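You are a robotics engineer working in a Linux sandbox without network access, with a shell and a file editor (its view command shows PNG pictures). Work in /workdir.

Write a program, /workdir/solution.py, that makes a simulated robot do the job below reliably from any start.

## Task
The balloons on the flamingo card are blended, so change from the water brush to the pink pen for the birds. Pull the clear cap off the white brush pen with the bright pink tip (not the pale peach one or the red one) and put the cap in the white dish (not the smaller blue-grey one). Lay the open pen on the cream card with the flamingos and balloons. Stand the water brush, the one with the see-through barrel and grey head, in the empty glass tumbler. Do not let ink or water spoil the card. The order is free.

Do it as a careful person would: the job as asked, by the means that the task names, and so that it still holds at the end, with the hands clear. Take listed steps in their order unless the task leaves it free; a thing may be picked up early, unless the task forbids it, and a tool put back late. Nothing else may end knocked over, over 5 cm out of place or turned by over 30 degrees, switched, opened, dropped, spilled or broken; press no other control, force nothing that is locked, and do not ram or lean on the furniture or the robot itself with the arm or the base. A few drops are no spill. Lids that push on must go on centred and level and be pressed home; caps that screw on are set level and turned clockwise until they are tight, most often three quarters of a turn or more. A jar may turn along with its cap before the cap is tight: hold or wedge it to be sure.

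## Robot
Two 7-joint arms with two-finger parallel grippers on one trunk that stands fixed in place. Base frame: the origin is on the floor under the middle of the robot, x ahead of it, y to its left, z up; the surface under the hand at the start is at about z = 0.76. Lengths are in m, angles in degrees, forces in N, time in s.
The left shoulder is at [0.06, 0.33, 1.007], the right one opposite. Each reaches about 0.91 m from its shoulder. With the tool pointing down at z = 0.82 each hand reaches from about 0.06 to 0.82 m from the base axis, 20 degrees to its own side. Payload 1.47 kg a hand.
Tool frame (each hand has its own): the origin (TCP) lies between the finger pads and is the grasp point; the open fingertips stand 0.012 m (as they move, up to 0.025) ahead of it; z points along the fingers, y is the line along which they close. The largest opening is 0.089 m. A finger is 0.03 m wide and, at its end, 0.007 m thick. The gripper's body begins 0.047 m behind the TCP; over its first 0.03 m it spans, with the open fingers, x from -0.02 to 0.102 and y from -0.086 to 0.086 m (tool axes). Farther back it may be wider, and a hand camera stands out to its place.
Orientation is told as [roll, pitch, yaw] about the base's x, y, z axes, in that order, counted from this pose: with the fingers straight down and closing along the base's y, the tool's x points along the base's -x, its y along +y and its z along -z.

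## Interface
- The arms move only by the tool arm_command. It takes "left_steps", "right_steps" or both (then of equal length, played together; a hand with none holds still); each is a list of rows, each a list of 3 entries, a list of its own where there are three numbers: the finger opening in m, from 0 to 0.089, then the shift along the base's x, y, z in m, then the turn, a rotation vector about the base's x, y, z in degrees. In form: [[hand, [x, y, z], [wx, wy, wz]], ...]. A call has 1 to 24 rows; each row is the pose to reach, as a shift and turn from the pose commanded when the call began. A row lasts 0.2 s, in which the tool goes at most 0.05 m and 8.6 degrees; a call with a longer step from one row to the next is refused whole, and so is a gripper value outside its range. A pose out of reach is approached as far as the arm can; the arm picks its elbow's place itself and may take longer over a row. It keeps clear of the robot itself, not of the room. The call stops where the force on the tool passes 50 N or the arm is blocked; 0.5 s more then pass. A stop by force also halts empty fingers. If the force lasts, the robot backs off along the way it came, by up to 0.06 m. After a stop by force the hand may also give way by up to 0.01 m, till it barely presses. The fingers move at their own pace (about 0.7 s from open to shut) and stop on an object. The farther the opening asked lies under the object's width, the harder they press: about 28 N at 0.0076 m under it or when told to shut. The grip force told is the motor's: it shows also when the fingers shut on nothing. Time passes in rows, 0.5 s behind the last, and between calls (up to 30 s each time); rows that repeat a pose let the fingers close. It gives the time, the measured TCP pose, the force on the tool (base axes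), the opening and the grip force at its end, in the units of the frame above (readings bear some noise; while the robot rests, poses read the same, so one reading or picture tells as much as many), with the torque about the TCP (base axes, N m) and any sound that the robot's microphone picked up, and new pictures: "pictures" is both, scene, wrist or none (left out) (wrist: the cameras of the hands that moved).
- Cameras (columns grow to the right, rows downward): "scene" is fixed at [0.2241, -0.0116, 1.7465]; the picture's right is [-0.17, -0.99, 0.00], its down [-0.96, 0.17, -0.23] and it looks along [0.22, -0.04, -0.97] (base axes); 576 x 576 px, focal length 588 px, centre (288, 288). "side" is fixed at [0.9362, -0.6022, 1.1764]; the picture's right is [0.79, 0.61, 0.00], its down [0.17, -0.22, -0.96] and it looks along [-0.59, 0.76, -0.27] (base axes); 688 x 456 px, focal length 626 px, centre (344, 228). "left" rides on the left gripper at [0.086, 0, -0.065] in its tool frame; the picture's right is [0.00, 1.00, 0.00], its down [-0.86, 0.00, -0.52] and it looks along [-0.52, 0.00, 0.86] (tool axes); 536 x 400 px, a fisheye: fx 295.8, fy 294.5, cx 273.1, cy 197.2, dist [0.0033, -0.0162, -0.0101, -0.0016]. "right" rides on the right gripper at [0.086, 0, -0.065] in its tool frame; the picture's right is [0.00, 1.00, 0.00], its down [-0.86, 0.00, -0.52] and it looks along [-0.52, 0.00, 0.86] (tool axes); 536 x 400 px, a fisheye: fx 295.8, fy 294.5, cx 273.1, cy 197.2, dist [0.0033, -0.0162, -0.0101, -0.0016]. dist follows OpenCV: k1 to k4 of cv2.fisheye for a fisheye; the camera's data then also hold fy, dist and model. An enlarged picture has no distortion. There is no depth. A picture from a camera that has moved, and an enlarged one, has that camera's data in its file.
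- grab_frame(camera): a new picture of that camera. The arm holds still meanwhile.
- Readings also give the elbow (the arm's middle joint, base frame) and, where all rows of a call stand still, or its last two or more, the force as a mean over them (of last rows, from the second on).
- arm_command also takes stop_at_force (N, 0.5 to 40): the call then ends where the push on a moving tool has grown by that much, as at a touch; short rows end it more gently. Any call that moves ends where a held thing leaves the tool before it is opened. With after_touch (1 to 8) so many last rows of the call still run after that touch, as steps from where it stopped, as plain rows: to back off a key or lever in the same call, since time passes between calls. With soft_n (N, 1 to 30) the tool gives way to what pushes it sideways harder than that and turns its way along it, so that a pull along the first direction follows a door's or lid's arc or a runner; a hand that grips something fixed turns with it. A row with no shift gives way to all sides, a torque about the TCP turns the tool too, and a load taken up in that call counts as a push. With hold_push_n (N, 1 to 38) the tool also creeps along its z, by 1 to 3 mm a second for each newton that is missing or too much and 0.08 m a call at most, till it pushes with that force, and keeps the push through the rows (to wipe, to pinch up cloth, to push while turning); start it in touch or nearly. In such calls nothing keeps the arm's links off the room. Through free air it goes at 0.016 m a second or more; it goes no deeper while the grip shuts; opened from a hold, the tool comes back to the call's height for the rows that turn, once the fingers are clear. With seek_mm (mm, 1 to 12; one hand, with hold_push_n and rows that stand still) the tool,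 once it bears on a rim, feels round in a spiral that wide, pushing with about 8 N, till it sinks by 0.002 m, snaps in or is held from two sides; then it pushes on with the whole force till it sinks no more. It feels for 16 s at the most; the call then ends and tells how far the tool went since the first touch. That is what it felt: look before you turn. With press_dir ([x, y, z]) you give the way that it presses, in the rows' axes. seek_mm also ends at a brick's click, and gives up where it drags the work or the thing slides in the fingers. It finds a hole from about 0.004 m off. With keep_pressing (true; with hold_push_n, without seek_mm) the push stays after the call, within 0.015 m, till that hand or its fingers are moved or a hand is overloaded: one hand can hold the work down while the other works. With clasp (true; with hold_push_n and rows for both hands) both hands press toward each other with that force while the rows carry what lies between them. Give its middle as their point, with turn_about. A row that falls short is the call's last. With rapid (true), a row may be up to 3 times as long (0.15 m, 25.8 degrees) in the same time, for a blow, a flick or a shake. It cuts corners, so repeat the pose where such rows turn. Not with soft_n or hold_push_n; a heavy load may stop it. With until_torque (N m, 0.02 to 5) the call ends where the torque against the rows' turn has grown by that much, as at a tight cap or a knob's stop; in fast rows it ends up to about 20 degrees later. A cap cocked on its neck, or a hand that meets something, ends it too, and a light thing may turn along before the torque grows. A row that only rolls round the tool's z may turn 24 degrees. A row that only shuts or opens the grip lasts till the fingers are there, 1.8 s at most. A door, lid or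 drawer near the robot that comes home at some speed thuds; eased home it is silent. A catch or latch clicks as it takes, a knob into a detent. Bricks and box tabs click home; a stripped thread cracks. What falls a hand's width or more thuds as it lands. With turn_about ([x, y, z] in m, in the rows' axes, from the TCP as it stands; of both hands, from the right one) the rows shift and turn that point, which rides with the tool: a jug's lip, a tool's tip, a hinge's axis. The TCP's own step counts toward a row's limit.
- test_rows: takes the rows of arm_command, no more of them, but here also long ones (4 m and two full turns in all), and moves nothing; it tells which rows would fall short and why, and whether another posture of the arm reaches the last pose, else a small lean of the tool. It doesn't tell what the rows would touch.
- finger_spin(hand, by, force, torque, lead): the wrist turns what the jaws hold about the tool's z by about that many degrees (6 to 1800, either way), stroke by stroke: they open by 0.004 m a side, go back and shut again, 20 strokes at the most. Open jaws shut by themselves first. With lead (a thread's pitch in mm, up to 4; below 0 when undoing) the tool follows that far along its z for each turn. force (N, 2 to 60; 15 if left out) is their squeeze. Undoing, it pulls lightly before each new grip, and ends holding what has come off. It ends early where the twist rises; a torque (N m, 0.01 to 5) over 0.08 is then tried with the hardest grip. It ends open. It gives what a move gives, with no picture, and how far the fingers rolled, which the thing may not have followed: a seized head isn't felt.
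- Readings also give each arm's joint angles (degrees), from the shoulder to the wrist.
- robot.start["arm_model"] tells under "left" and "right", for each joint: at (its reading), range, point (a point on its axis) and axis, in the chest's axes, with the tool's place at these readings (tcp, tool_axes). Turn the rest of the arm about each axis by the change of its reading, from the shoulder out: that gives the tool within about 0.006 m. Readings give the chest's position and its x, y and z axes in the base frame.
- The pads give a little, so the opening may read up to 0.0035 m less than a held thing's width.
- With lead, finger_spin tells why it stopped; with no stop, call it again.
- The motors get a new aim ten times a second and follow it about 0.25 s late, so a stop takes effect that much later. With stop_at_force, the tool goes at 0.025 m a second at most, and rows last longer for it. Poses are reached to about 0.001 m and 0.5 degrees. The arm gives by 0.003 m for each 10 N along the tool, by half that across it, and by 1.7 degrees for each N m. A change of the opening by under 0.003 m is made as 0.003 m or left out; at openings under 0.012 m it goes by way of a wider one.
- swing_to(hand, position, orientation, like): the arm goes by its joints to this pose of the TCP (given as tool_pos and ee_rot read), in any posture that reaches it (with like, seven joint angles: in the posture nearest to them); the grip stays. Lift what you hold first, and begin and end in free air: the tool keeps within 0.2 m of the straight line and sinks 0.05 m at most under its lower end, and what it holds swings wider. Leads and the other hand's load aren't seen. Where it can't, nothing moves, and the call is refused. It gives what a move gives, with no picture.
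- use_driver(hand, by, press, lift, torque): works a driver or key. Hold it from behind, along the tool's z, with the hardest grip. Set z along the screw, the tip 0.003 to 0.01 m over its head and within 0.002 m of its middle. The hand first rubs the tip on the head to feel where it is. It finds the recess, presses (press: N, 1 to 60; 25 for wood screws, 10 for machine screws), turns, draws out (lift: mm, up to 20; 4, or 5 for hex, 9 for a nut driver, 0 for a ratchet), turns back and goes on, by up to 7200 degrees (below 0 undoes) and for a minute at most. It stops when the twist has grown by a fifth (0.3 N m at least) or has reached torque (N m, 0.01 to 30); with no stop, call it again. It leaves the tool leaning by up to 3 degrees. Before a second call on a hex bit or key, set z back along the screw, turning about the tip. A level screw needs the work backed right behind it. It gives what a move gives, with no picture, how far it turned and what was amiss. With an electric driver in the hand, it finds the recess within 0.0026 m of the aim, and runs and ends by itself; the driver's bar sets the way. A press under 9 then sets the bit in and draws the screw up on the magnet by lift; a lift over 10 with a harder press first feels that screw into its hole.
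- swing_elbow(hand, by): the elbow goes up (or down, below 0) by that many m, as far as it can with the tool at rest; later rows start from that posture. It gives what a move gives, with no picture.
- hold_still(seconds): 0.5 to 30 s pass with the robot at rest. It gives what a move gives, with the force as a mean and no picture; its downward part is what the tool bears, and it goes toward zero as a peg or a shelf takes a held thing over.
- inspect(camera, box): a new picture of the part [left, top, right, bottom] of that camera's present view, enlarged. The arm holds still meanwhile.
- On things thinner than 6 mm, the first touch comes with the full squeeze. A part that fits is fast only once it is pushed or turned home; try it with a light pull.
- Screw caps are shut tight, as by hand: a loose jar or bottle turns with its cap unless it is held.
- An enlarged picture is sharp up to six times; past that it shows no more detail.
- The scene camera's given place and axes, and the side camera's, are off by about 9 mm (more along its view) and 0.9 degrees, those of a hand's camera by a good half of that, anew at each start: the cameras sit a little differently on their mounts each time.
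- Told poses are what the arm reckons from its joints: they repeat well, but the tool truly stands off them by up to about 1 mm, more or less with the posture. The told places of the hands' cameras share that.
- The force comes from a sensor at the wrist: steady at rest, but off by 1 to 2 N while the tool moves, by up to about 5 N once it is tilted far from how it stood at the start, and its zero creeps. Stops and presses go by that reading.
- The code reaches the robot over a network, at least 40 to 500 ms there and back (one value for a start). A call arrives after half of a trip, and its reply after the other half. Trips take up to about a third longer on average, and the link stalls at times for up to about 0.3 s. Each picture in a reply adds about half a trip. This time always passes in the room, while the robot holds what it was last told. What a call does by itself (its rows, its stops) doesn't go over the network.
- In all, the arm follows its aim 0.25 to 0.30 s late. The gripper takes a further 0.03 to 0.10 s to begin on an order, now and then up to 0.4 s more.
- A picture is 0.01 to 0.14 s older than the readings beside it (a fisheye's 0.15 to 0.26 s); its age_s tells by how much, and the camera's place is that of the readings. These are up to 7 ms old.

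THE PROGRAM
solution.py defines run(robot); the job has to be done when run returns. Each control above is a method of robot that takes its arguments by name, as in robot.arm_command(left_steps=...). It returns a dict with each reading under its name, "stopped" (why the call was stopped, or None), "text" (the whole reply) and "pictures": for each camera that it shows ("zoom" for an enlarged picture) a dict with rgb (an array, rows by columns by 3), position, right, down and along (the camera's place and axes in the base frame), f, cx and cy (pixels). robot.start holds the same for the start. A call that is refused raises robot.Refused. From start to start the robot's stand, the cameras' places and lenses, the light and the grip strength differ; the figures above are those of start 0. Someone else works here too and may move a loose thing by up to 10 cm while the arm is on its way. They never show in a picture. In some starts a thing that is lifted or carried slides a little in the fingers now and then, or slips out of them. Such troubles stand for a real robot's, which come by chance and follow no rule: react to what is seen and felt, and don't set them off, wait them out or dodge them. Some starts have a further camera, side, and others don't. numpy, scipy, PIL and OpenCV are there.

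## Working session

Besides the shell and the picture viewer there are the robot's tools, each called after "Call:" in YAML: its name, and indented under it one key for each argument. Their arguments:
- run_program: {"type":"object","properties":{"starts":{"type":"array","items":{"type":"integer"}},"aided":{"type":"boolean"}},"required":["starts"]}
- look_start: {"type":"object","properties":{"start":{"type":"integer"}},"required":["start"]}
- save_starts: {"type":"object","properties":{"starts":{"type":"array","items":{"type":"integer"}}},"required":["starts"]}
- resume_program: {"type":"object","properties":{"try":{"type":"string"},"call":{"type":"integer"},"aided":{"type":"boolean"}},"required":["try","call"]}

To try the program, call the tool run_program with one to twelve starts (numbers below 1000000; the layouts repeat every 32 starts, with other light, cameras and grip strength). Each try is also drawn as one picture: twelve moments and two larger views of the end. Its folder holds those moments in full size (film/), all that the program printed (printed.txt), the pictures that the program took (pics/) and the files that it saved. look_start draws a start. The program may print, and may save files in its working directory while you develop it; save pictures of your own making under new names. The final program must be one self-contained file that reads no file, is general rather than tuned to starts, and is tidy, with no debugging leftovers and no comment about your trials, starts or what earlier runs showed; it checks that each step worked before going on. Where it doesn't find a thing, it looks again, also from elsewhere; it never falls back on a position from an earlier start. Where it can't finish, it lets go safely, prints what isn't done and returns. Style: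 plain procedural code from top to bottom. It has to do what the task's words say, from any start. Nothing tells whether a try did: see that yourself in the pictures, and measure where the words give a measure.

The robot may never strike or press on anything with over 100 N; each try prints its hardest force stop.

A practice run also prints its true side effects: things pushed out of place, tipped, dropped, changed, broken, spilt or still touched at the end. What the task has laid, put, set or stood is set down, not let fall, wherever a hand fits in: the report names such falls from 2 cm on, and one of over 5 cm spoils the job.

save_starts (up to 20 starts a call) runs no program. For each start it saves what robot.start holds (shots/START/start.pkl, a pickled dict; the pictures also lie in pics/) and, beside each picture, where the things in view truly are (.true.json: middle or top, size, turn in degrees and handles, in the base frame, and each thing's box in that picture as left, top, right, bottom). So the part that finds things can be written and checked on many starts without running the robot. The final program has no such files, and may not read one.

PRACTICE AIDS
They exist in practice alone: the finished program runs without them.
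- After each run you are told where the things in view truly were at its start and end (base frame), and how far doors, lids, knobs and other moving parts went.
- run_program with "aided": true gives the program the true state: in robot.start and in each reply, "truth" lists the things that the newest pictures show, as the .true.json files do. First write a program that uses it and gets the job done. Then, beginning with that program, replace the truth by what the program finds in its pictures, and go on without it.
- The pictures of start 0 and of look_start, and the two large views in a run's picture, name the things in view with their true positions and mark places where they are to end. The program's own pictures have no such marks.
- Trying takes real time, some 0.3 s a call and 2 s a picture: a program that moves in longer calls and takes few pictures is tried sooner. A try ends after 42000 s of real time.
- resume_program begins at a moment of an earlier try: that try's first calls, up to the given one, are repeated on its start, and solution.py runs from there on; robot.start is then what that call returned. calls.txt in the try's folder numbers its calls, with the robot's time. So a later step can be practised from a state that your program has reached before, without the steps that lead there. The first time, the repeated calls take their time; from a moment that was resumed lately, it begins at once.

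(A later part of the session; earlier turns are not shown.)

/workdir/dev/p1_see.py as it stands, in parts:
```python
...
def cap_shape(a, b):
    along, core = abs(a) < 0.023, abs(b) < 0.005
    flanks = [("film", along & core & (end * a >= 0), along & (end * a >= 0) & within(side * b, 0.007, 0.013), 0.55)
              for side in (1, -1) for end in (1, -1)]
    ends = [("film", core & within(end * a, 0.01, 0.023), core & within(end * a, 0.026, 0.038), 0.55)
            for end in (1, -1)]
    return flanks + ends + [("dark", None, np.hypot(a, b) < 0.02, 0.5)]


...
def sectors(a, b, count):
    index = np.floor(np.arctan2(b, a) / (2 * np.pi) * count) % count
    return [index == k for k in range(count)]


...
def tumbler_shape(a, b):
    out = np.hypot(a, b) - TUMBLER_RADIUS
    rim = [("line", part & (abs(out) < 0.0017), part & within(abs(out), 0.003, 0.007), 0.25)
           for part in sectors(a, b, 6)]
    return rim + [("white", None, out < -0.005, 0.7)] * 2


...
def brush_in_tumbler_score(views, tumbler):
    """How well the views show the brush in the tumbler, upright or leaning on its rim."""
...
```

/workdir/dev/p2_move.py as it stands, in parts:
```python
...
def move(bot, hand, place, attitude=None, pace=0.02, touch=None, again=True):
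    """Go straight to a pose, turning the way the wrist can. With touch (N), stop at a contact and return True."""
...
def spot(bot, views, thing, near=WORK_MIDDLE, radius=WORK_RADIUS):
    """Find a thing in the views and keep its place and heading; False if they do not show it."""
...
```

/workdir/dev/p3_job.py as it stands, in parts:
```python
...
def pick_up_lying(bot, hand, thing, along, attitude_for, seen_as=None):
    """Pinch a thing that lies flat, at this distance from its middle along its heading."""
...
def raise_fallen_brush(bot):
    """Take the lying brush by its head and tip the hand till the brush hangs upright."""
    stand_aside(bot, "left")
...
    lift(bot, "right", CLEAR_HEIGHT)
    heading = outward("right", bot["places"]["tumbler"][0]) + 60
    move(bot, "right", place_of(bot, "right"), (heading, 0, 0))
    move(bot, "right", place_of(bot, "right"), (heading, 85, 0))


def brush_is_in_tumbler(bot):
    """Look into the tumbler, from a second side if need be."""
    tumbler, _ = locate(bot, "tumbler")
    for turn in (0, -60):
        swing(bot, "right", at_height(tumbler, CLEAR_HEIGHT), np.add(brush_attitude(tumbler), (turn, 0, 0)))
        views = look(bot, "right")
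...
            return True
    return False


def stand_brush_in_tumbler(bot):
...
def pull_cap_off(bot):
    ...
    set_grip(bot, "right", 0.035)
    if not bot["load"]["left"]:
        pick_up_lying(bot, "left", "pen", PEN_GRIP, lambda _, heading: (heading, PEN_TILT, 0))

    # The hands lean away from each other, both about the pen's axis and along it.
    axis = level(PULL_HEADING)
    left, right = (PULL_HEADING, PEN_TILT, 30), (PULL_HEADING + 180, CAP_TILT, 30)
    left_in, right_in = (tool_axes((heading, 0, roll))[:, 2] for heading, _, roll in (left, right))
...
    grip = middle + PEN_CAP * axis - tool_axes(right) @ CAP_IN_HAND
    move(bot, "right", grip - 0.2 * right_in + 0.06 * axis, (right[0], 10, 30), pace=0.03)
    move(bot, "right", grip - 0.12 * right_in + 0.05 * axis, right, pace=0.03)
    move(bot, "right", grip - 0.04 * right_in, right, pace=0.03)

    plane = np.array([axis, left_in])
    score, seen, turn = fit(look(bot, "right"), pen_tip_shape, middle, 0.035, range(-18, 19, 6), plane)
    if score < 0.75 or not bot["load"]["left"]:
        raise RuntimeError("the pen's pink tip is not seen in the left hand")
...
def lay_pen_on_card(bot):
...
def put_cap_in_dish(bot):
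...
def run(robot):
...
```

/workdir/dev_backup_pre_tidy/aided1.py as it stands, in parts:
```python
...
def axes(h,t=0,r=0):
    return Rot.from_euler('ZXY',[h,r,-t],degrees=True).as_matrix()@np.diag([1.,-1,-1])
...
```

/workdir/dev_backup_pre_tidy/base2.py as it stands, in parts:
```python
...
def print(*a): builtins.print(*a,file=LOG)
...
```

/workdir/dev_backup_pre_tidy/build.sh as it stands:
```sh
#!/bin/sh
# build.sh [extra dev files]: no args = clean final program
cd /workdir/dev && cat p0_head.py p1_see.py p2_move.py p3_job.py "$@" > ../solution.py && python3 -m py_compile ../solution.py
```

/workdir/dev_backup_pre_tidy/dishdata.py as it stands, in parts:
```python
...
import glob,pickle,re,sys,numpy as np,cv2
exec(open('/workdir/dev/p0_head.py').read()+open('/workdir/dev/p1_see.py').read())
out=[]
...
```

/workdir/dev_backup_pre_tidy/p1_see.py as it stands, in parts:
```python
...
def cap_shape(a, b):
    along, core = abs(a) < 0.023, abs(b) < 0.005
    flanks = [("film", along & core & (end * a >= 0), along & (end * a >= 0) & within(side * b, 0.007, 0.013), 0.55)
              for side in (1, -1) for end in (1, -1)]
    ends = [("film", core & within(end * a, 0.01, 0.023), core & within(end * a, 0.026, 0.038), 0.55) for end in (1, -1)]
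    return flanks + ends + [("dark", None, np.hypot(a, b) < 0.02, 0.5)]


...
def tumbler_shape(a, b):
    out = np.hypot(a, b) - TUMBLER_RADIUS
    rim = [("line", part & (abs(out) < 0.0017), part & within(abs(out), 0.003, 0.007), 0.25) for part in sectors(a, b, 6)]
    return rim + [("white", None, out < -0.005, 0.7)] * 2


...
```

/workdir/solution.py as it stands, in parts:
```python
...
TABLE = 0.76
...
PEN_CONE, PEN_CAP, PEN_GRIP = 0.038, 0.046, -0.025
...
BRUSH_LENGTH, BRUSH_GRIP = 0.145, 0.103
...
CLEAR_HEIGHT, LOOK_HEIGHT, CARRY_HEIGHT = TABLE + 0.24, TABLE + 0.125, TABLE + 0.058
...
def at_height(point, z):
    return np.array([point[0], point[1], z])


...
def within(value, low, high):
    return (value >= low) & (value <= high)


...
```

```bash
cd /workdir && cat dev/p2_move.py dev/p3_job.py
```

```text
# ---------------------------------------------------------------- moving the hands
# A hand's attitude is (heading, tilt, roll): the heading of its camera's side, how far the fingers point
# that way instead of down, and the turn about that heading.

def tool_axes(attitude):
    heading, tilt, roll = attitude
    return Rotation.from_euler("ZXY", [heading, roll, -tilt], degrees=True).as_matrix() @ np.diag([1.0, -1.0, -1.0])


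def place_of(bot, hand):
    return np.array(bot["now"][hand + "_tool_pos"])


def attitude_of(bot, hand):
    turn = Rotation.from_euler("xyz", bot["now"][hand + "_ee_rot"], degrees=True).as_matrix()
    heading, roll, pitch = Rotation.from_matrix(turn @ np.diag([-1.0, -1.0, 1.0])).as_euler("ZXY", degrees=True)
    return np.array([heading, -pitch, roll])


def outward(hand, place):
    """The heading from the hand's shoulder to a place."""
    return bearing(place - SHOULDER[hand])


def facing_out(hand, place, heading):
    """Of a heading and its opposite, the one that points away from the shoulder."""
    return heading if abs(wrap(heading - outward(hand, place))) <= 90 else heading + 180


def finger_drop(tilt):
    """How far the lowest corner of nearly shut fingers lies under the TCP."""
    return 0.025 * np.cos(np.radians(tilt)) + 0.017 * abs(np.sin(np.radians(tilt)))


def take_reply(bot, reply):
    """Keep the readings, listen for the cap, follow the things in the hands and notice when one is gone."""
    bot["now"] = reply
    bot["uncapped"] |= "pop" in str(reply.get("heard"))
    for hand, thing in bot["load"].items():
        if thing:
            bot["places"][thing] = (place_of(bot, hand), attitude_of(bot, hand)[0])
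            if reply[hand + "_opening"] < 0.004:
                bot["load"][hand] = None


def move(bot, hand, place, attitude=None, pace=0.02, touch=None, again=True):
    """Go straight to a pose, turning the way the wrist can. With touch (N), stop at a contact and return True."""
    start, begin = place_of(bot, hand), attitude_of(bot, hand)
    end = begin.copy() if attitude is None else np.array(attitude, float)
    wound = outward(hand, start) + SIDE[hand] * bot["now"][hand + "_joint angles"][6]
    begin[0] = wound + wrap(begin[0] - wound)
    about = begin[0] if abs(wrap(end[0] - begin[0])) < 15 else outward(hand, place)
    end[0] = about + wrap(end[0] - about)
    count = int(max(np.linalg.norm(place - start) / pace, np.abs(end - begin).sum() / 8)) + 1
    poses = [(start + share * (place - start), tool_axes(begin + share * (end - begin)))
             for share in np.minimum(np.arange(count + 2) / count, 1)]
    load = bot["load"][hand]
    for first in range(0, count + 1, 24):
        origin, axes = poses[first]
        rows = [[bot["grip"][hand], (to - origin).tolist(), Rotation.from_matrix(turn @ axes.T).as_rotvec(True).tolist()]
                for to, turn in poses[first + 1:first + 25]]
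        options = {"stop_at_force": touch} if touch else {}
        take_reply(bot, bot["robot"].arm_command(**{hand + "_steps": rows}, **options))
        if bot["load"][hand] != load:
            raise RuntimeError(f"the {load} slipped out of the {hand} hand")
        if bot["now"]["stopped"]:
            if touch:
                return True
            raise RuntimeError(f"the {hand} arm was stopped")
    off = Rotation.from_matrix(tool_axes(attitude_of(bot, hand)) @ tool_axes(end).T).magnitude()
    if np.linalg.norm(place_of(bot, hand) - place) < 0.006 and off < 0.08:
        return False
    if not again:
        raise RuntimeError(f"the {hand} hand fell short of a pose")
    return move(bot, hand, place, end, pace, touch, again=False)


def feel_down(bot, hand, place, attitude):
    """Go down to a place, the last stretch very slowly; at a touch, stop and ease off."""
    for above, pace in ((0.013, 0.005), (0, 0.0012)):
        if move(bot, hand, place + above * UP, attitude, pace, touch=3):
            move(bot, hand, place_of(bot, hand) + 0.001 * UP, attitude)
            return


def lift(bot, hand, z):
    """Go up to a height, drawing in toward the shoulder where the arm is nearly stretched."""
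    here = place_of(bot, hand)
    if here[2] < z - 0.003:
        inward = np.clip(apart(here, SHOULDER[hand]) - 0.7, 0, (z - here[2]) / 2)
        move(bot, hand, at_height(here - inward * level(outward(hand, here)), z))


def swing(bot, hand, place, attitude):
    """Go to a pose high over the table, arriving with the elbow up."""
    lift(bot, hand, CLEAR_HEIGHT)
    out = outward(hand, place)
    posture = [-SIDE[hand] * out, 15, 0, 100, 0, 70, float(SIDE[hand] * wrap(attitude[0] - out))]
    orientation = Rotation.from_matrix(tool_axes(attitude) @ TOOL_DOWN).as_euler("xyz", degrees=True)
    try:
        take_reply(bot, bot["robot"].swing_to(hand=hand, position=place.tolist(), orientation=orientation.tolist(),
                                              like=posture))
    except bot["robot"].Refused:
        move(bot, hand, place, attitude)
    if bot["now"]["stopped"]:
        raise RuntimeError(f"the {hand} arm was stopped")


def stand_aside(bot, hand):
    """Take a hand up and out to its own side."""
    rest = np.array([0.45, 0.55 * SIDE[hand], 1.05])
    if np.linalg.norm(place_of(bot, hand) - rest) > 0.02:
        turn = wrap(attitude_of(bot, hand)[0] - outward(hand, place_of(bot, hand)))
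        swing(bot, hand, rest, (outward(hand, rest) + np.clip(turn, -140, 140), 0, 0))


def set_grip(bot, hand, opening):
    if abs(bot["grip"][hand] - opening) > 1e-6:
        bot["grip"][hand], bot["load"][hand] = opening, None
        take_reply(bot, bot["robot"].arm_command(**{hand + "_steps": [[opening, [0, 0, 0], [0, 0, 0]]] * 3}))


def grasp(bot, hand, thing):
    """Shut the fingers and check by their opening that the thing is between them."""
    before = bot["grip"][hand]
    set_grip(bot, hand, 0.0)
    if abs(bot["now"][hand + "_opening"] - WIDTH[thing]) > 0.0035:
        set_grip(bot, hand, before)
        raise RuntimeError(f"the fingers did not close on the {thing}")
    bot["load"][hand] = thing
    bot["taken from"][hand] = (place_of(bot, hand), attitude_of(bot, hand) * [1, 1, 0])


def clear_hands(bot):
    """Take the empty hands out of the way; one that leans sideways first backs out along its fingers."""
    for hand in (hand for hand in ("right", "left") if not bot["load"][hand]):
        heading, tilt, roll = attitude_of(bot, hand)
        if abs(roll) > 10 and place_of(bot, hand)[2] < CLEAR_HEIGHT - 0.1:
            move(bot, hand, place_of(bot, hand) - 0.12 * tool_axes((heading, tilt, roll))[:, 2])
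        stand_aside(bot, hand)


def put_back(bot, hand):
    """Set what the hand still holds down where it was taken; a cap that sits on the held pen is just let go."""
    if bot["load"][hand] == "cap" and bot["load"]["left"] == "pen" and not bot["uncapped"]:
        set_grip(bot, hand, 0.035)
    elif bot["load"][hand]:
        place, attitude = bot["taken from"][hand]
        lift(bot, hand, max(place[2] + 0.02, CARRY_HEIGHT))
        move(bot, hand, at_height(place, place_of(bot, hand)[2]), attitude)
        feel_down(bot, hand, at_height(place, TABLE + finger_drop(attitude[1]) - 0.005), attitude)
        set_grip(bot, hand, WIDTH[bot["load"][hand]] + 0.007)
    clear_hands(bot)


# ---------------------------------------------------------------- looking

def take_picture(bot, hand):
    """Pictures lag behind the readings, so the arm rests first."""
    take_reply(bot, bot["robot"].hold_still(seconds=0.5))
    return bot["robot"].grab_frame(camera=hand)["pictures"][hand]


def look(bot, hand):
    picture = take_picture(bot, hand)
    return [make_view(hand, picture, bot["shift"][hand], bot["now"][hand + "_opening"])]


def survey(bot):
    """View the table from above with each empty hand; every second survey is made from other places."""
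    views = []
    for hand in (hand for hand in SIDE if not bot["load"][hand]):
        lift(bot, hand, CLEAR_HEIGHT)
        set_grip(bot, hand, WIDE_OPEN)
        pictures = []
        for x, y, z, tilt in VIEWPOINTS[len(bot["surveys"]) % 2]:
            swing(bot, hand, np.array([x, y * SIDE[hand], z]), (-SIDE[hand] * (150 + 100 * (0.33 - y)), tilt, 0))
            pictures.append(take_picture(bot, hand))
        if hand not in bot["shift"]:
            bot["shift"][hand] = mount_shift(pictures)
        views += [make_view(hand, picture, bot["shift"][hand], WIDE_OPEN) for picture in pictures]
    bot["surveys"].append(views)
    return views


def spot(bot, views, thing, near=WORK_MIDDLE, radius=WORK_RADIUS):
    """Find a thing in the views and keep its place and heading; False if they do not show it."""
    finder, in_survey, close_up = FINDERS[thing]
    enough = in_survey if len(views) > 1 else close_up
    score, place, heading = finder(views, near, radius) if views else (0, None, None)
    if score >= enough:
        bot["places"][thing] = (place, heading)
    return score >= enough


def spot_fallen(bot, views, thing, near, radius):
    """Find a thing that was dropped; whatever looks like it but lay there from the first is something else."""
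    finder, enough, _ = FINDERS[thing]
    score, place, heading = finder(views, near, radius)
    found = score >= enough and finder(bot["surveys"][0], place, 0.01)[0] < score - 0.3
    if found:
        bot["places"][thing] = (place, heading)
    return found


def locate(bot, thing):
    """The thing's place and heading as last seen; it is searched for if it has been lost."""
    if thing not in bot["places"] and not any(spot(bot, survey(bot), thing) for _ in range(2)):
        raise RuntimeError(f"the {thing} was not found")
    return bot["places"][thing]


def home_in(bot, hand, thing, pose_over, radius=0.13):
    """Bring the hand to pose_over(place, heading) of a thing and look, until the thing is where it was expected."""
    for _ in range(4):
        place, heading = bot["places"][thing]
        move(bot, hand, *pose_over(place, heading))
        if not spot(bot, look(bot, hand), thing, place, radius):
            del bot["places"][thing]
            raise RuntimeError(f"the {thing} is no longer where it was seen")
        if apart(place, bot["places"][thing][0]) < 0.012:
            return bot["places"][thing]
    raise RuntimeError(f"the {thing} does not stay in one place")


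# ---------------------------------------------------------------- the job

def pick_up_lying(bot, hand, thing, along, attitude_for, seen_as=None):
    """Pinch a thing that lies flat, at this distance from its middle along its heading."""
    def pose_over(place, heading):
        return at_height(place + along * level(heading), LOOK_HEIGHT), attitude_for(place, heading)

    over, attitude = pose_over(*locate(bot, seen_as or thing))
    swing(bot, hand, at_height(over, CLEAR_HEIGHT), attitude)
    set_grip(bot, hand, 0.045)
    over, attitude = pose_over(*home_in(bot, hand, seen_as or thing, pose_over))
    set_grip(bot, hand, WIDTH[thing] + 0.016)
    bottom = TABLE + finger_drop(attitude[1])
    on_card = "card" in bot["places"] and apart(over, bot["places"]["card"][0]) < 0.075
    move(bot, hand, over, attitude)
    feel_down(bot, hand, at_height(over, bottom + (0.0065 if on_card else -0.005)), attitude)
    if place_of(bot, hand)[2] > bottom + 0.012:
        raise RuntimeError(f"something keeps the fingers from the {thing}")
    grasp(bot, hand, thing)
    move(bot, hand, at_height(over, CARRY_HEIGHT), attitude, pace=0.01)


def brush_attitude(place):
    """The right hand's attitude for holding the upright brush by its head, with the camera seeing the barrel."""
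    return outward("right", place) + 145, -20, 0


def pick_up_standing_brush(bot):
    """Take the brush by its head: a squeeze on the barrel would press water out."""
    def pose_over(place, _):
        return at_height(place, MAT + BRUSH_LENGTH + 0.05), brush_attitude(place)

    set_grip(bot, "right", 0.05)
    foot, _ = home_in(bot, "right", "standing brush", pose_over, radius=0.03)
    attitude = brush_attitude(foot)
    grip = foot + BRUSH_GRIP * UP - tool_axes(attitude) @ BRUSH_IN_HAND
    move(bot, "right", grip + 0.075 * UP, attitude)
    move(bot, "right", grip, attitude)
    grasp(bot, "right", "brush")
    move(bot, "right", grip + (TUMBLER_RIM + 0.016) * UP, attitude)


def raise_fallen_brush(bot):
    """Take the lying brush by its head and tip the hand till the brush hangs upright."""
    stand_aside(bot, "left")
    pick_up_lying(bot, "right", "brush", BRUSH_GRIP - BRUSH_LENGTH / 2, lambda _, heading: (heading, 0, 0), "lying brush")
    lift(bot, "right", CLEAR_HEIGHT)
    heading = outward("right", bot["places"]["tumbler"][0]) + 60
    move(bot, "right", place_of(bot, "right"), (heading, 0, 0))
    move(bot, "right", place_of(bot, "right"), (heading, 85, 0))


def brush_is_in_tumbler(bot):
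    """Look into the tumbler, from a second side if need be."""
    tumbler, _ = locate(bot, "tumbler")
    for turn in (0, -60):
        swing(bot, "right", at_height(tumbler, CLEAR_HEIGHT), np.add(brush_attitude(tumbler), (turn, 0, 0)))
        views = look(bot, "right")
        if spot(bot, views, "tumbler", tumbler, 0.13) and brush_in_tumbler_score(views, bot["places"]["tumbler"][0]) > 0.61:
            return True
    return False


def stand_brush_in_tumbler(bot):
    if not bot["load"]["right"]:
        if "brush" in bot["places"] and brush_is_in_tumbler(bot):
            return
        views = survey(bot)
        for thing in ("tumbler", "dish", "card", "pen"):
            spot(bot, views, thing)
        locate(bot, "tumbler")
        if "brush" in bot["places"] and spot_fallen(bot, views, "lying brush", bot["places"]["brush"][0], 0.25):
            raise_fallen_brush(bot)
        elif spot(bot, views, "standing brush"):
            pick_up_standing_brush(bot)
        else:
            raise RuntimeError("the water brush was not found")
    attitude = attitude_of(bot, "right")
    floor = TABLE + TUMBLER_FLOOR + BRUSH_GRIP - (tool_axes(attitude) @ BRUSH_IN_HAND)[2]

    def pose_over(place, _):
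        return at_height(place - tool_axes(attitude) @ BRUSH_IN_HAND, floor + TUMBLER_RIM + 0.009), attitude

    tumbler = locate(bot, "tumbler")
    if attitude[1] < 45:
        tumbler = home_in(bot, "right", "tumbler", pose_over)
    over, _ = pose_over(*tumbler)
    move(bot, "right", over, attitude)
    if not move(bot, "right", at_height(over, floor + 0.015), attitude, pace=0.005, touch=4):
        move(bot, "right", at_height(over, floor - 0.012), attitude, pace=0.002, touch=3)
    if place_of(bot, "right")[2] > floor + 0.04:
        move(bot, "right", over, attitude, pace=0.01)
        del bot["places"]["tumbler"]
        raise RuntimeError("the water brush did not go into the tumbler")
    set_grip(bot, "right", 0.03)
    move(bot, "right", over, attitude)
    if not brush_is_in_tumbler(bot):
        raise RuntimeError("the water brush is not seen in the tumbler")


def pull_apart(bot, axis, distance):
    """Move the hands apart along axis and return how hard the right one is then held back."""
    shares = np.minimum(np.arange(1, 9) / 6, 1)
    rows = {hand + "_steps": [[0.0, (-side * share * distance / 2 * axis).tolist(), [0, 0, 0]] for share in shares]
            for hand, side in SIDE.items()}
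    take_reply(bot, bot["robot"].arm_command(**rows))
    return -np.dot(bot["now"]["right_contact_force"], axis)


def pull_cap_off(bot):
    """Over the bare table between tumbler and dish, the left hand holds the barrel and the right one pulls the cap."""
    if bot["uncapped"]:
        return
    put_back(bot, "right")
    tumbler, dish = locate(bot, "tumbler")[0], locate(bot, "dish")[0]
    locate(bot, "pen")
    swing(bot, "right", at_height(tumbler + [0, -0.06, 0], CLEAR_HEIGHT + 0.04), (PULL_HEADING + 180, 0, 0))
    set_grip(bot, "right", 0.035)
    if not bot["load"]["left"]:
        pick_up_lying(bot, "left", "pen", PEN_GRIP, lambda _, heading: (heading, PEN_TILT, 0))

    # The hands lean away from each other, both about the pen's axis and along it.
    axis = level(PULL_HEADING)
    left, right = (PULL_HEADING, PEN_TILT, 30), (PULL_HEADING + 180, CAP_TILT, 30)
    left_in, right_in = (tool_axes((heading, 0, roll))[:, 2] for heading, _, roll in (left, right))
    free = at_height(tumbler + 0.62 * (dish - tumbler) - [0.02, 0, 0], TABLE)
    move(bot, "left", at_height(free, CARRY_HEIGHT), left)
    middle = at_height(free, CARRY_HEIGHT) + 0.02 * left_in - PEN_GRIP * axis
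    grip = middle + PEN_CAP * axis - tool_axes(right) @ CAP_IN_HAND
    move(bot, "right", grip - 0.2 * right_in + 0.06 * axis, (right[0], 10, 30), pace=0.03)
    move(bot, "right", grip - 0.12 * right_in + 0.05 * axis, right, pace=0.03)
    move(bot, "right", grip - 0.04 * right_in, right, pace=0.03)

    plane = np.array([axis, left_in])
    score, seen, turn = fit(look(bot, "right"), pen_tip_shape, middle, 0.035, range(-18, 19, 6), plane)
    if score < 0.75 or not bot["load"]["left"]:
        raise RuntimeError("the pen's pink tip is not seen in the left hand")
    shift = seen + PEN_CONE * (level(turn)[:2] @ plane - axis) - middle
    move(bot, "right", grip + shift - 0.03 * right_in, right)
    move(bot, "right", grip + shift, right, pace=0.01)
    grasp(bot, "right", "cap")

    # Fingertips alone would slide on the barrel, so the left hand takes it deeper before the pull.
    set_grip(bot, "left", 0.024)
    move(bot, "left", middle + shift + PEN_GRIP * axis - PEN_DEPTH * left_in, left, pace=0.005)
    grasp(bot, "left", "pen")

    slack = -np.dot(bot["now"]["right_contact_force"], axis)
    if any(pull_apart(bot, axis, distance) - slack < 4 for distance in (0.03, 0.008, 0.008)):
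        bot["uncapped"] |= all(bot["load"].values())
    if not bot["uncapped"]:
        raise RuntimeError("the fingers slid before the cap came loose")
    pull_apart(bot, axis, 0.04)


def lay_pen_on_card(bot):
    if not bot["load"]["left"]:
        if bot["load"]["right"]:
            raise RuntimeError("the pen is not in the hand")
        bot["places"].pop("pen", None)
        if apart(locate(bot, "pen")[0], locate(bot, "card")[0]) < 0.022:
            return
        stand_aside(bot, "right")
        pick_up_lying(bot, "left", "pen", PEN_GRIP, lambda _, heading: (heading, PEN_TILT, 0))
    elif abs(attitude_of(bot, "left")[2]) > 10:
        away = at_height(place_of(bot, "left") + [0.08, -0.015, 0], CARRY_HEIGHT)
        move(bot, "left", away, (PULL_HEADING + 10, PEN_TILT, 0))

    # Lengthwise and centred, the pen's wet tip lies beyond the card's edge.
    def pose_over(place, heading):
        heading = facing_out("left", place, heading)
        return at_height(place + PEN_GRIP * level(heading), CARRY_HEIGHT), (heading, PEN_TILT, 0)

    card, _ = locate(bot, "card")
    move(bot, "left", place_of(bot, "left"), (outward("left", card), PEN_TILT, 0))
    card, heading = home_in(bot, "left", "card", pose_over)
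    over, attitude = pose_over(card, heading)
    move(bot, "left", over, attitude)

    # The fingers stop just short of the card: a touch would drag it.
    feel_down(bot, "left", at_height(over, MAT + finger_drop(PEN_TILT) + 0.0025), attitude)
    set_grip(bot, "left", 0.017)
    move(bot, "left", at_height(over, TABLE + 0.11), attitude, pace=0.01)
    if not spot(bot, look(bot, "left"), "pen", card, 0.02):
        raise RuntimeError("the pen is not seen on the card")


def find_dish_from(bot, hand, attitude):
    """Look at the dish from a little short of it, where the fingers do not hide it."""
    def pose_over(place, _):
        return at_height(place - 0.05 * level(attitude[0]), LOOK_HEIGHT), attitude

    return home_in(bot, hand, "dish", pose_over)[0]


def cap_is_in_dish(bot, hand):
    dish = find_dish_from(bot, hand, (attitude_of(bot, hand)[0], CAP_TILT, 0))
    return dish_floor_unevenness(look(bot, hand)[0], dish) > 0.017


def put_cap_in_dish(bot):
    if bot["load"]["right"] and apart(locate(bot, "dish")[0], SHOULDER["right"]) > REACH:
        put_back(bot, "right")
    hand = "right" if bot["load"]["right"] == "cap" else "left"
    if not bot["load"][hand]:
        dish, _ = locate(bot, "dish")
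        swing(bot, hand, at_height(dish, CLEAR_HEIGHT), (outward(hand, dish) - 120, CAP_TILT, 0))
        if cap_is_in_dish(bot, hand):
            return
        lost, _ = bot["places"].get("cap", (WORK_MIDDLE, 0))
        if not any(spot_fallen(bot, survey(bot), "cap", lost, radius) for radius in (0.2, WORK_RADIUS)):
            raise RuntimeError("the cap was not found")
        stand_aside(bot, "right")
        pick_up_lying(bot, hand, "cap", 0, lambda place, heading: (facing_out(hand, place, heading), 0, 0))
        lift(bot, hand, LOOK_HEIGHT)
    elif bot["load"][hand] != "cap":
        raise RuntimeError("no hand is free for the cap")
    dish, _ = locate(bot, "dish")
    stand_aside(bot, "left" if hand == "right" else "right")
    attitude = (outward(hand, dish), CAP_TILT if hand == "right" else 0, 0)

    # The rim is crossed high enough for a cap that has slid and hangs by its end.
    over = at_height(find_dish_from(bot, hand, attitude), LOOK_HEIGHT)
    move(bot, hand, over, attitude)
    feel_down(bot, hand, at_height(over, TABLE + DISH_FLOOR + finger_drop(attitude[1]) - 0.005), attitude)
    set_grip(bot, hand, 0.02)
    move(bot, hand, over, attitude, pace=0.015)
    if not cap_is_in_dish(bot, hand):
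        raise RuntimeError("the cap is not seen in the dish")


def attempt(bot, step, *arguments):
    """Run a step; return None if it worked, else what went wrong."""
    try:
        return step(bot, *arguments)
    except (RuntimeError, bot["robot"].Refused) as trouble:
        return str(trouble)


def work_through(bot, steps):
    """Try the steps in turn, each until it has worked or failed four times; return their last troubles."""
    troubles = dict.fromkeys(steps, "not tried")
    for step in steps * 4:
        if troubles[step]:
            troubles[step] = attempt(bot, step)
            attempt(bot, clear_hands)
    return troubles


def run(robot):
    bot = {"robot": robot, "now": robot.start, "grip": dict.fromkeys(SIDE, WIDE_OPEN), "load": dict.fromkeys(SIDE),
           "taken from": {}, "shift": {}, "places": {}, "surveys": [], "uncapped": False}
    troubles = work_through(bot, [stand_brush_in_tumbler])
    troubles.update(work_through(bot, [pull_cap_off]))
    if bot["uncapped"]:
        troubles.update(work_through(bot, [lay_pen_on_card, put_cap_in_dish]))
    else:
        troubles.update(dict.fromkeys([lay_pen_on_card, put_cap_in_dish], "the cap is still on"))
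    for hand in ("right", "left"):
        attempt(bot, put_back, hand)
    for step, trouble in troubles.items():
        if trouble:
            print(f"Not done: {step.__name__.replace('_', ' ')} ({trouble}).")
```

```bash
cd /workdir && cp -r dev dev_backup_pre_tidy && python3 - <<'EOF'
import re
def sub(path, old, new):
    s = open(path).read()
    assert s.count(old) == 1, (path, old, s.count(old))
    open(path, "w").write(s.replace(old, new))

sub("dev/p1_see.py",
'''    ends = [("film", core & within(end * a, 0.01, 0.023), core & within(end * a, 0.026, 0.038), 0.55) for end in (1, -1)]
''',
'''    ends = [("film", core & within(end * a, 0.01, 0.023), core & within(end * a, 0.026, 0.038), 0.55)
            for end in (1, -1)]
''')
sub("dev/p1_see.py",
'''    rim = [("line", part & (abs(out) < 0.0017), part & within(abs(out), 0.003, 0.007), 0.25) for part in sectors(a, b, 6)]
''',
'''    rim = [("line", part & (abs(out) < 0.0017), part & within(abs(out), 0.003, 0.007), 0.25)
           for part in sectors(a, b, 6)]
''')
sub("dev/p2_move.py",
'''        rows = [[bot["grip"][hand], (to - origin).tolist(), Rotation.from_matrix(turn @ axes.T).as_rotvec(True).tolist()]
                for to, turn in poses[first + 1:first + 25]]
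''',
'''        rows = [[bot["grip"][hand], (to - origin).tolist(),
                 Rotation.from_matrix(turn @ axes.T).as_rotvec(degrees=True).tolist()]
                for to, turn in poses[first + 1:first + 25]]
''')
sub("dev/p3_job.py",
'''    pick_up_lying(bot, "right", "brush", BRUSH_GRIP - BRUSH_LENGTH / 2, lambda _, heading: (heading, 0, 0), "lying brush")
''',
'''    head = BRUSH_GRIP - BRUSH_LENGTH / 2
    pick_up_lying(bot, "right", "brush", head, lambda _, heading: (heading, 0, 0), seen_as="lying brush")
''')
sub("dev/p3_job.py",
'''        if spot(bot, views, "tumbler", tumbler, 0.13) and brush_in_tumbler_score(views, bot["places"]["tumbler"][0]) > 0.61:
            return True
''',
'''        found = spot(bot, views, "tumbler", tumbler, 0.13)
        if found and brush_in_tumbler_score(views, bot["places"]["tumbler"][0]) > 0.61:
            return True
''')
sub("dev/p3_job.py", '''def stand_brush_in_tumbler(bot):
''', '''def stand_brush_in_tumbler(bot):
    """The right hand lowers the brush, bristles up, till its foot touches the tumbler's floor."""
''')
sub("dev/p3_job.py", '''def lay_pen_on_card(bot):
''', '''def lay_pen_on_card(bot):
    """The left hand lays the open pen down on the card; a pen that has slipped is picked up again first."""
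''')
sub("dev/p3_job.py", '''def put_cap_in_dish(bot):
''', '''def put_cap_in_dish(bot):
    """The right hand sets the cap in the dish; the left one does if the cap has slipped or the dish is too far."""
''')
sub("dev/p3_job.py", '''def run(robot):
''', '''def run(robot):
    """Clear the brush away, uncap the pen and put both parts down; then let go and tell what isn't done."""
''')
sub("dev/p3_job.py",
'''    free = at_height(tumbler + 0.62 * (dish - tumbler) - [0.02, 0, 0], TABLE)
    move(bot, "left", at_height(free, CARRY_HEIGHT), left)
    middle = at_height(free, CARRY_HEIGHT) + 0.02 * left_in - PEN_GRIP * axis
''',
'''    free = at_height(tumbler + 0.62 * (dish - tumbler) - [0.02, 0, 0], CARRY_HEIGHT)
    move(bot, "left", free, left)
    middle = free + 0.02 * left_in - PEN_GRIP * axis
''')
EOF
dev/build.sh && awk 'length > 120 {print FILENAME": "FNR": "length}' solution.py; wc -l solution.py; python3 -c "
from scipy.spatial.transform import Rotation as R
print(R.from_euler('z',10,degrees=True).as_rotvec(degrees=True))"; python3 -m pyflakes solution.py 2>&1 | head; grep -n "open(\|print(\|pickle\|truth" solution.py; md5sum solution.py
```

```text
842 solution.py
[ 0.  0. 10.]
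python3.13: No module named pyflakes
842:            print(f"Not done: {step.__name__.replace('_', ' ')} ({trouble}).")
760299b499a85f365b3c489135600449  solution.py
```

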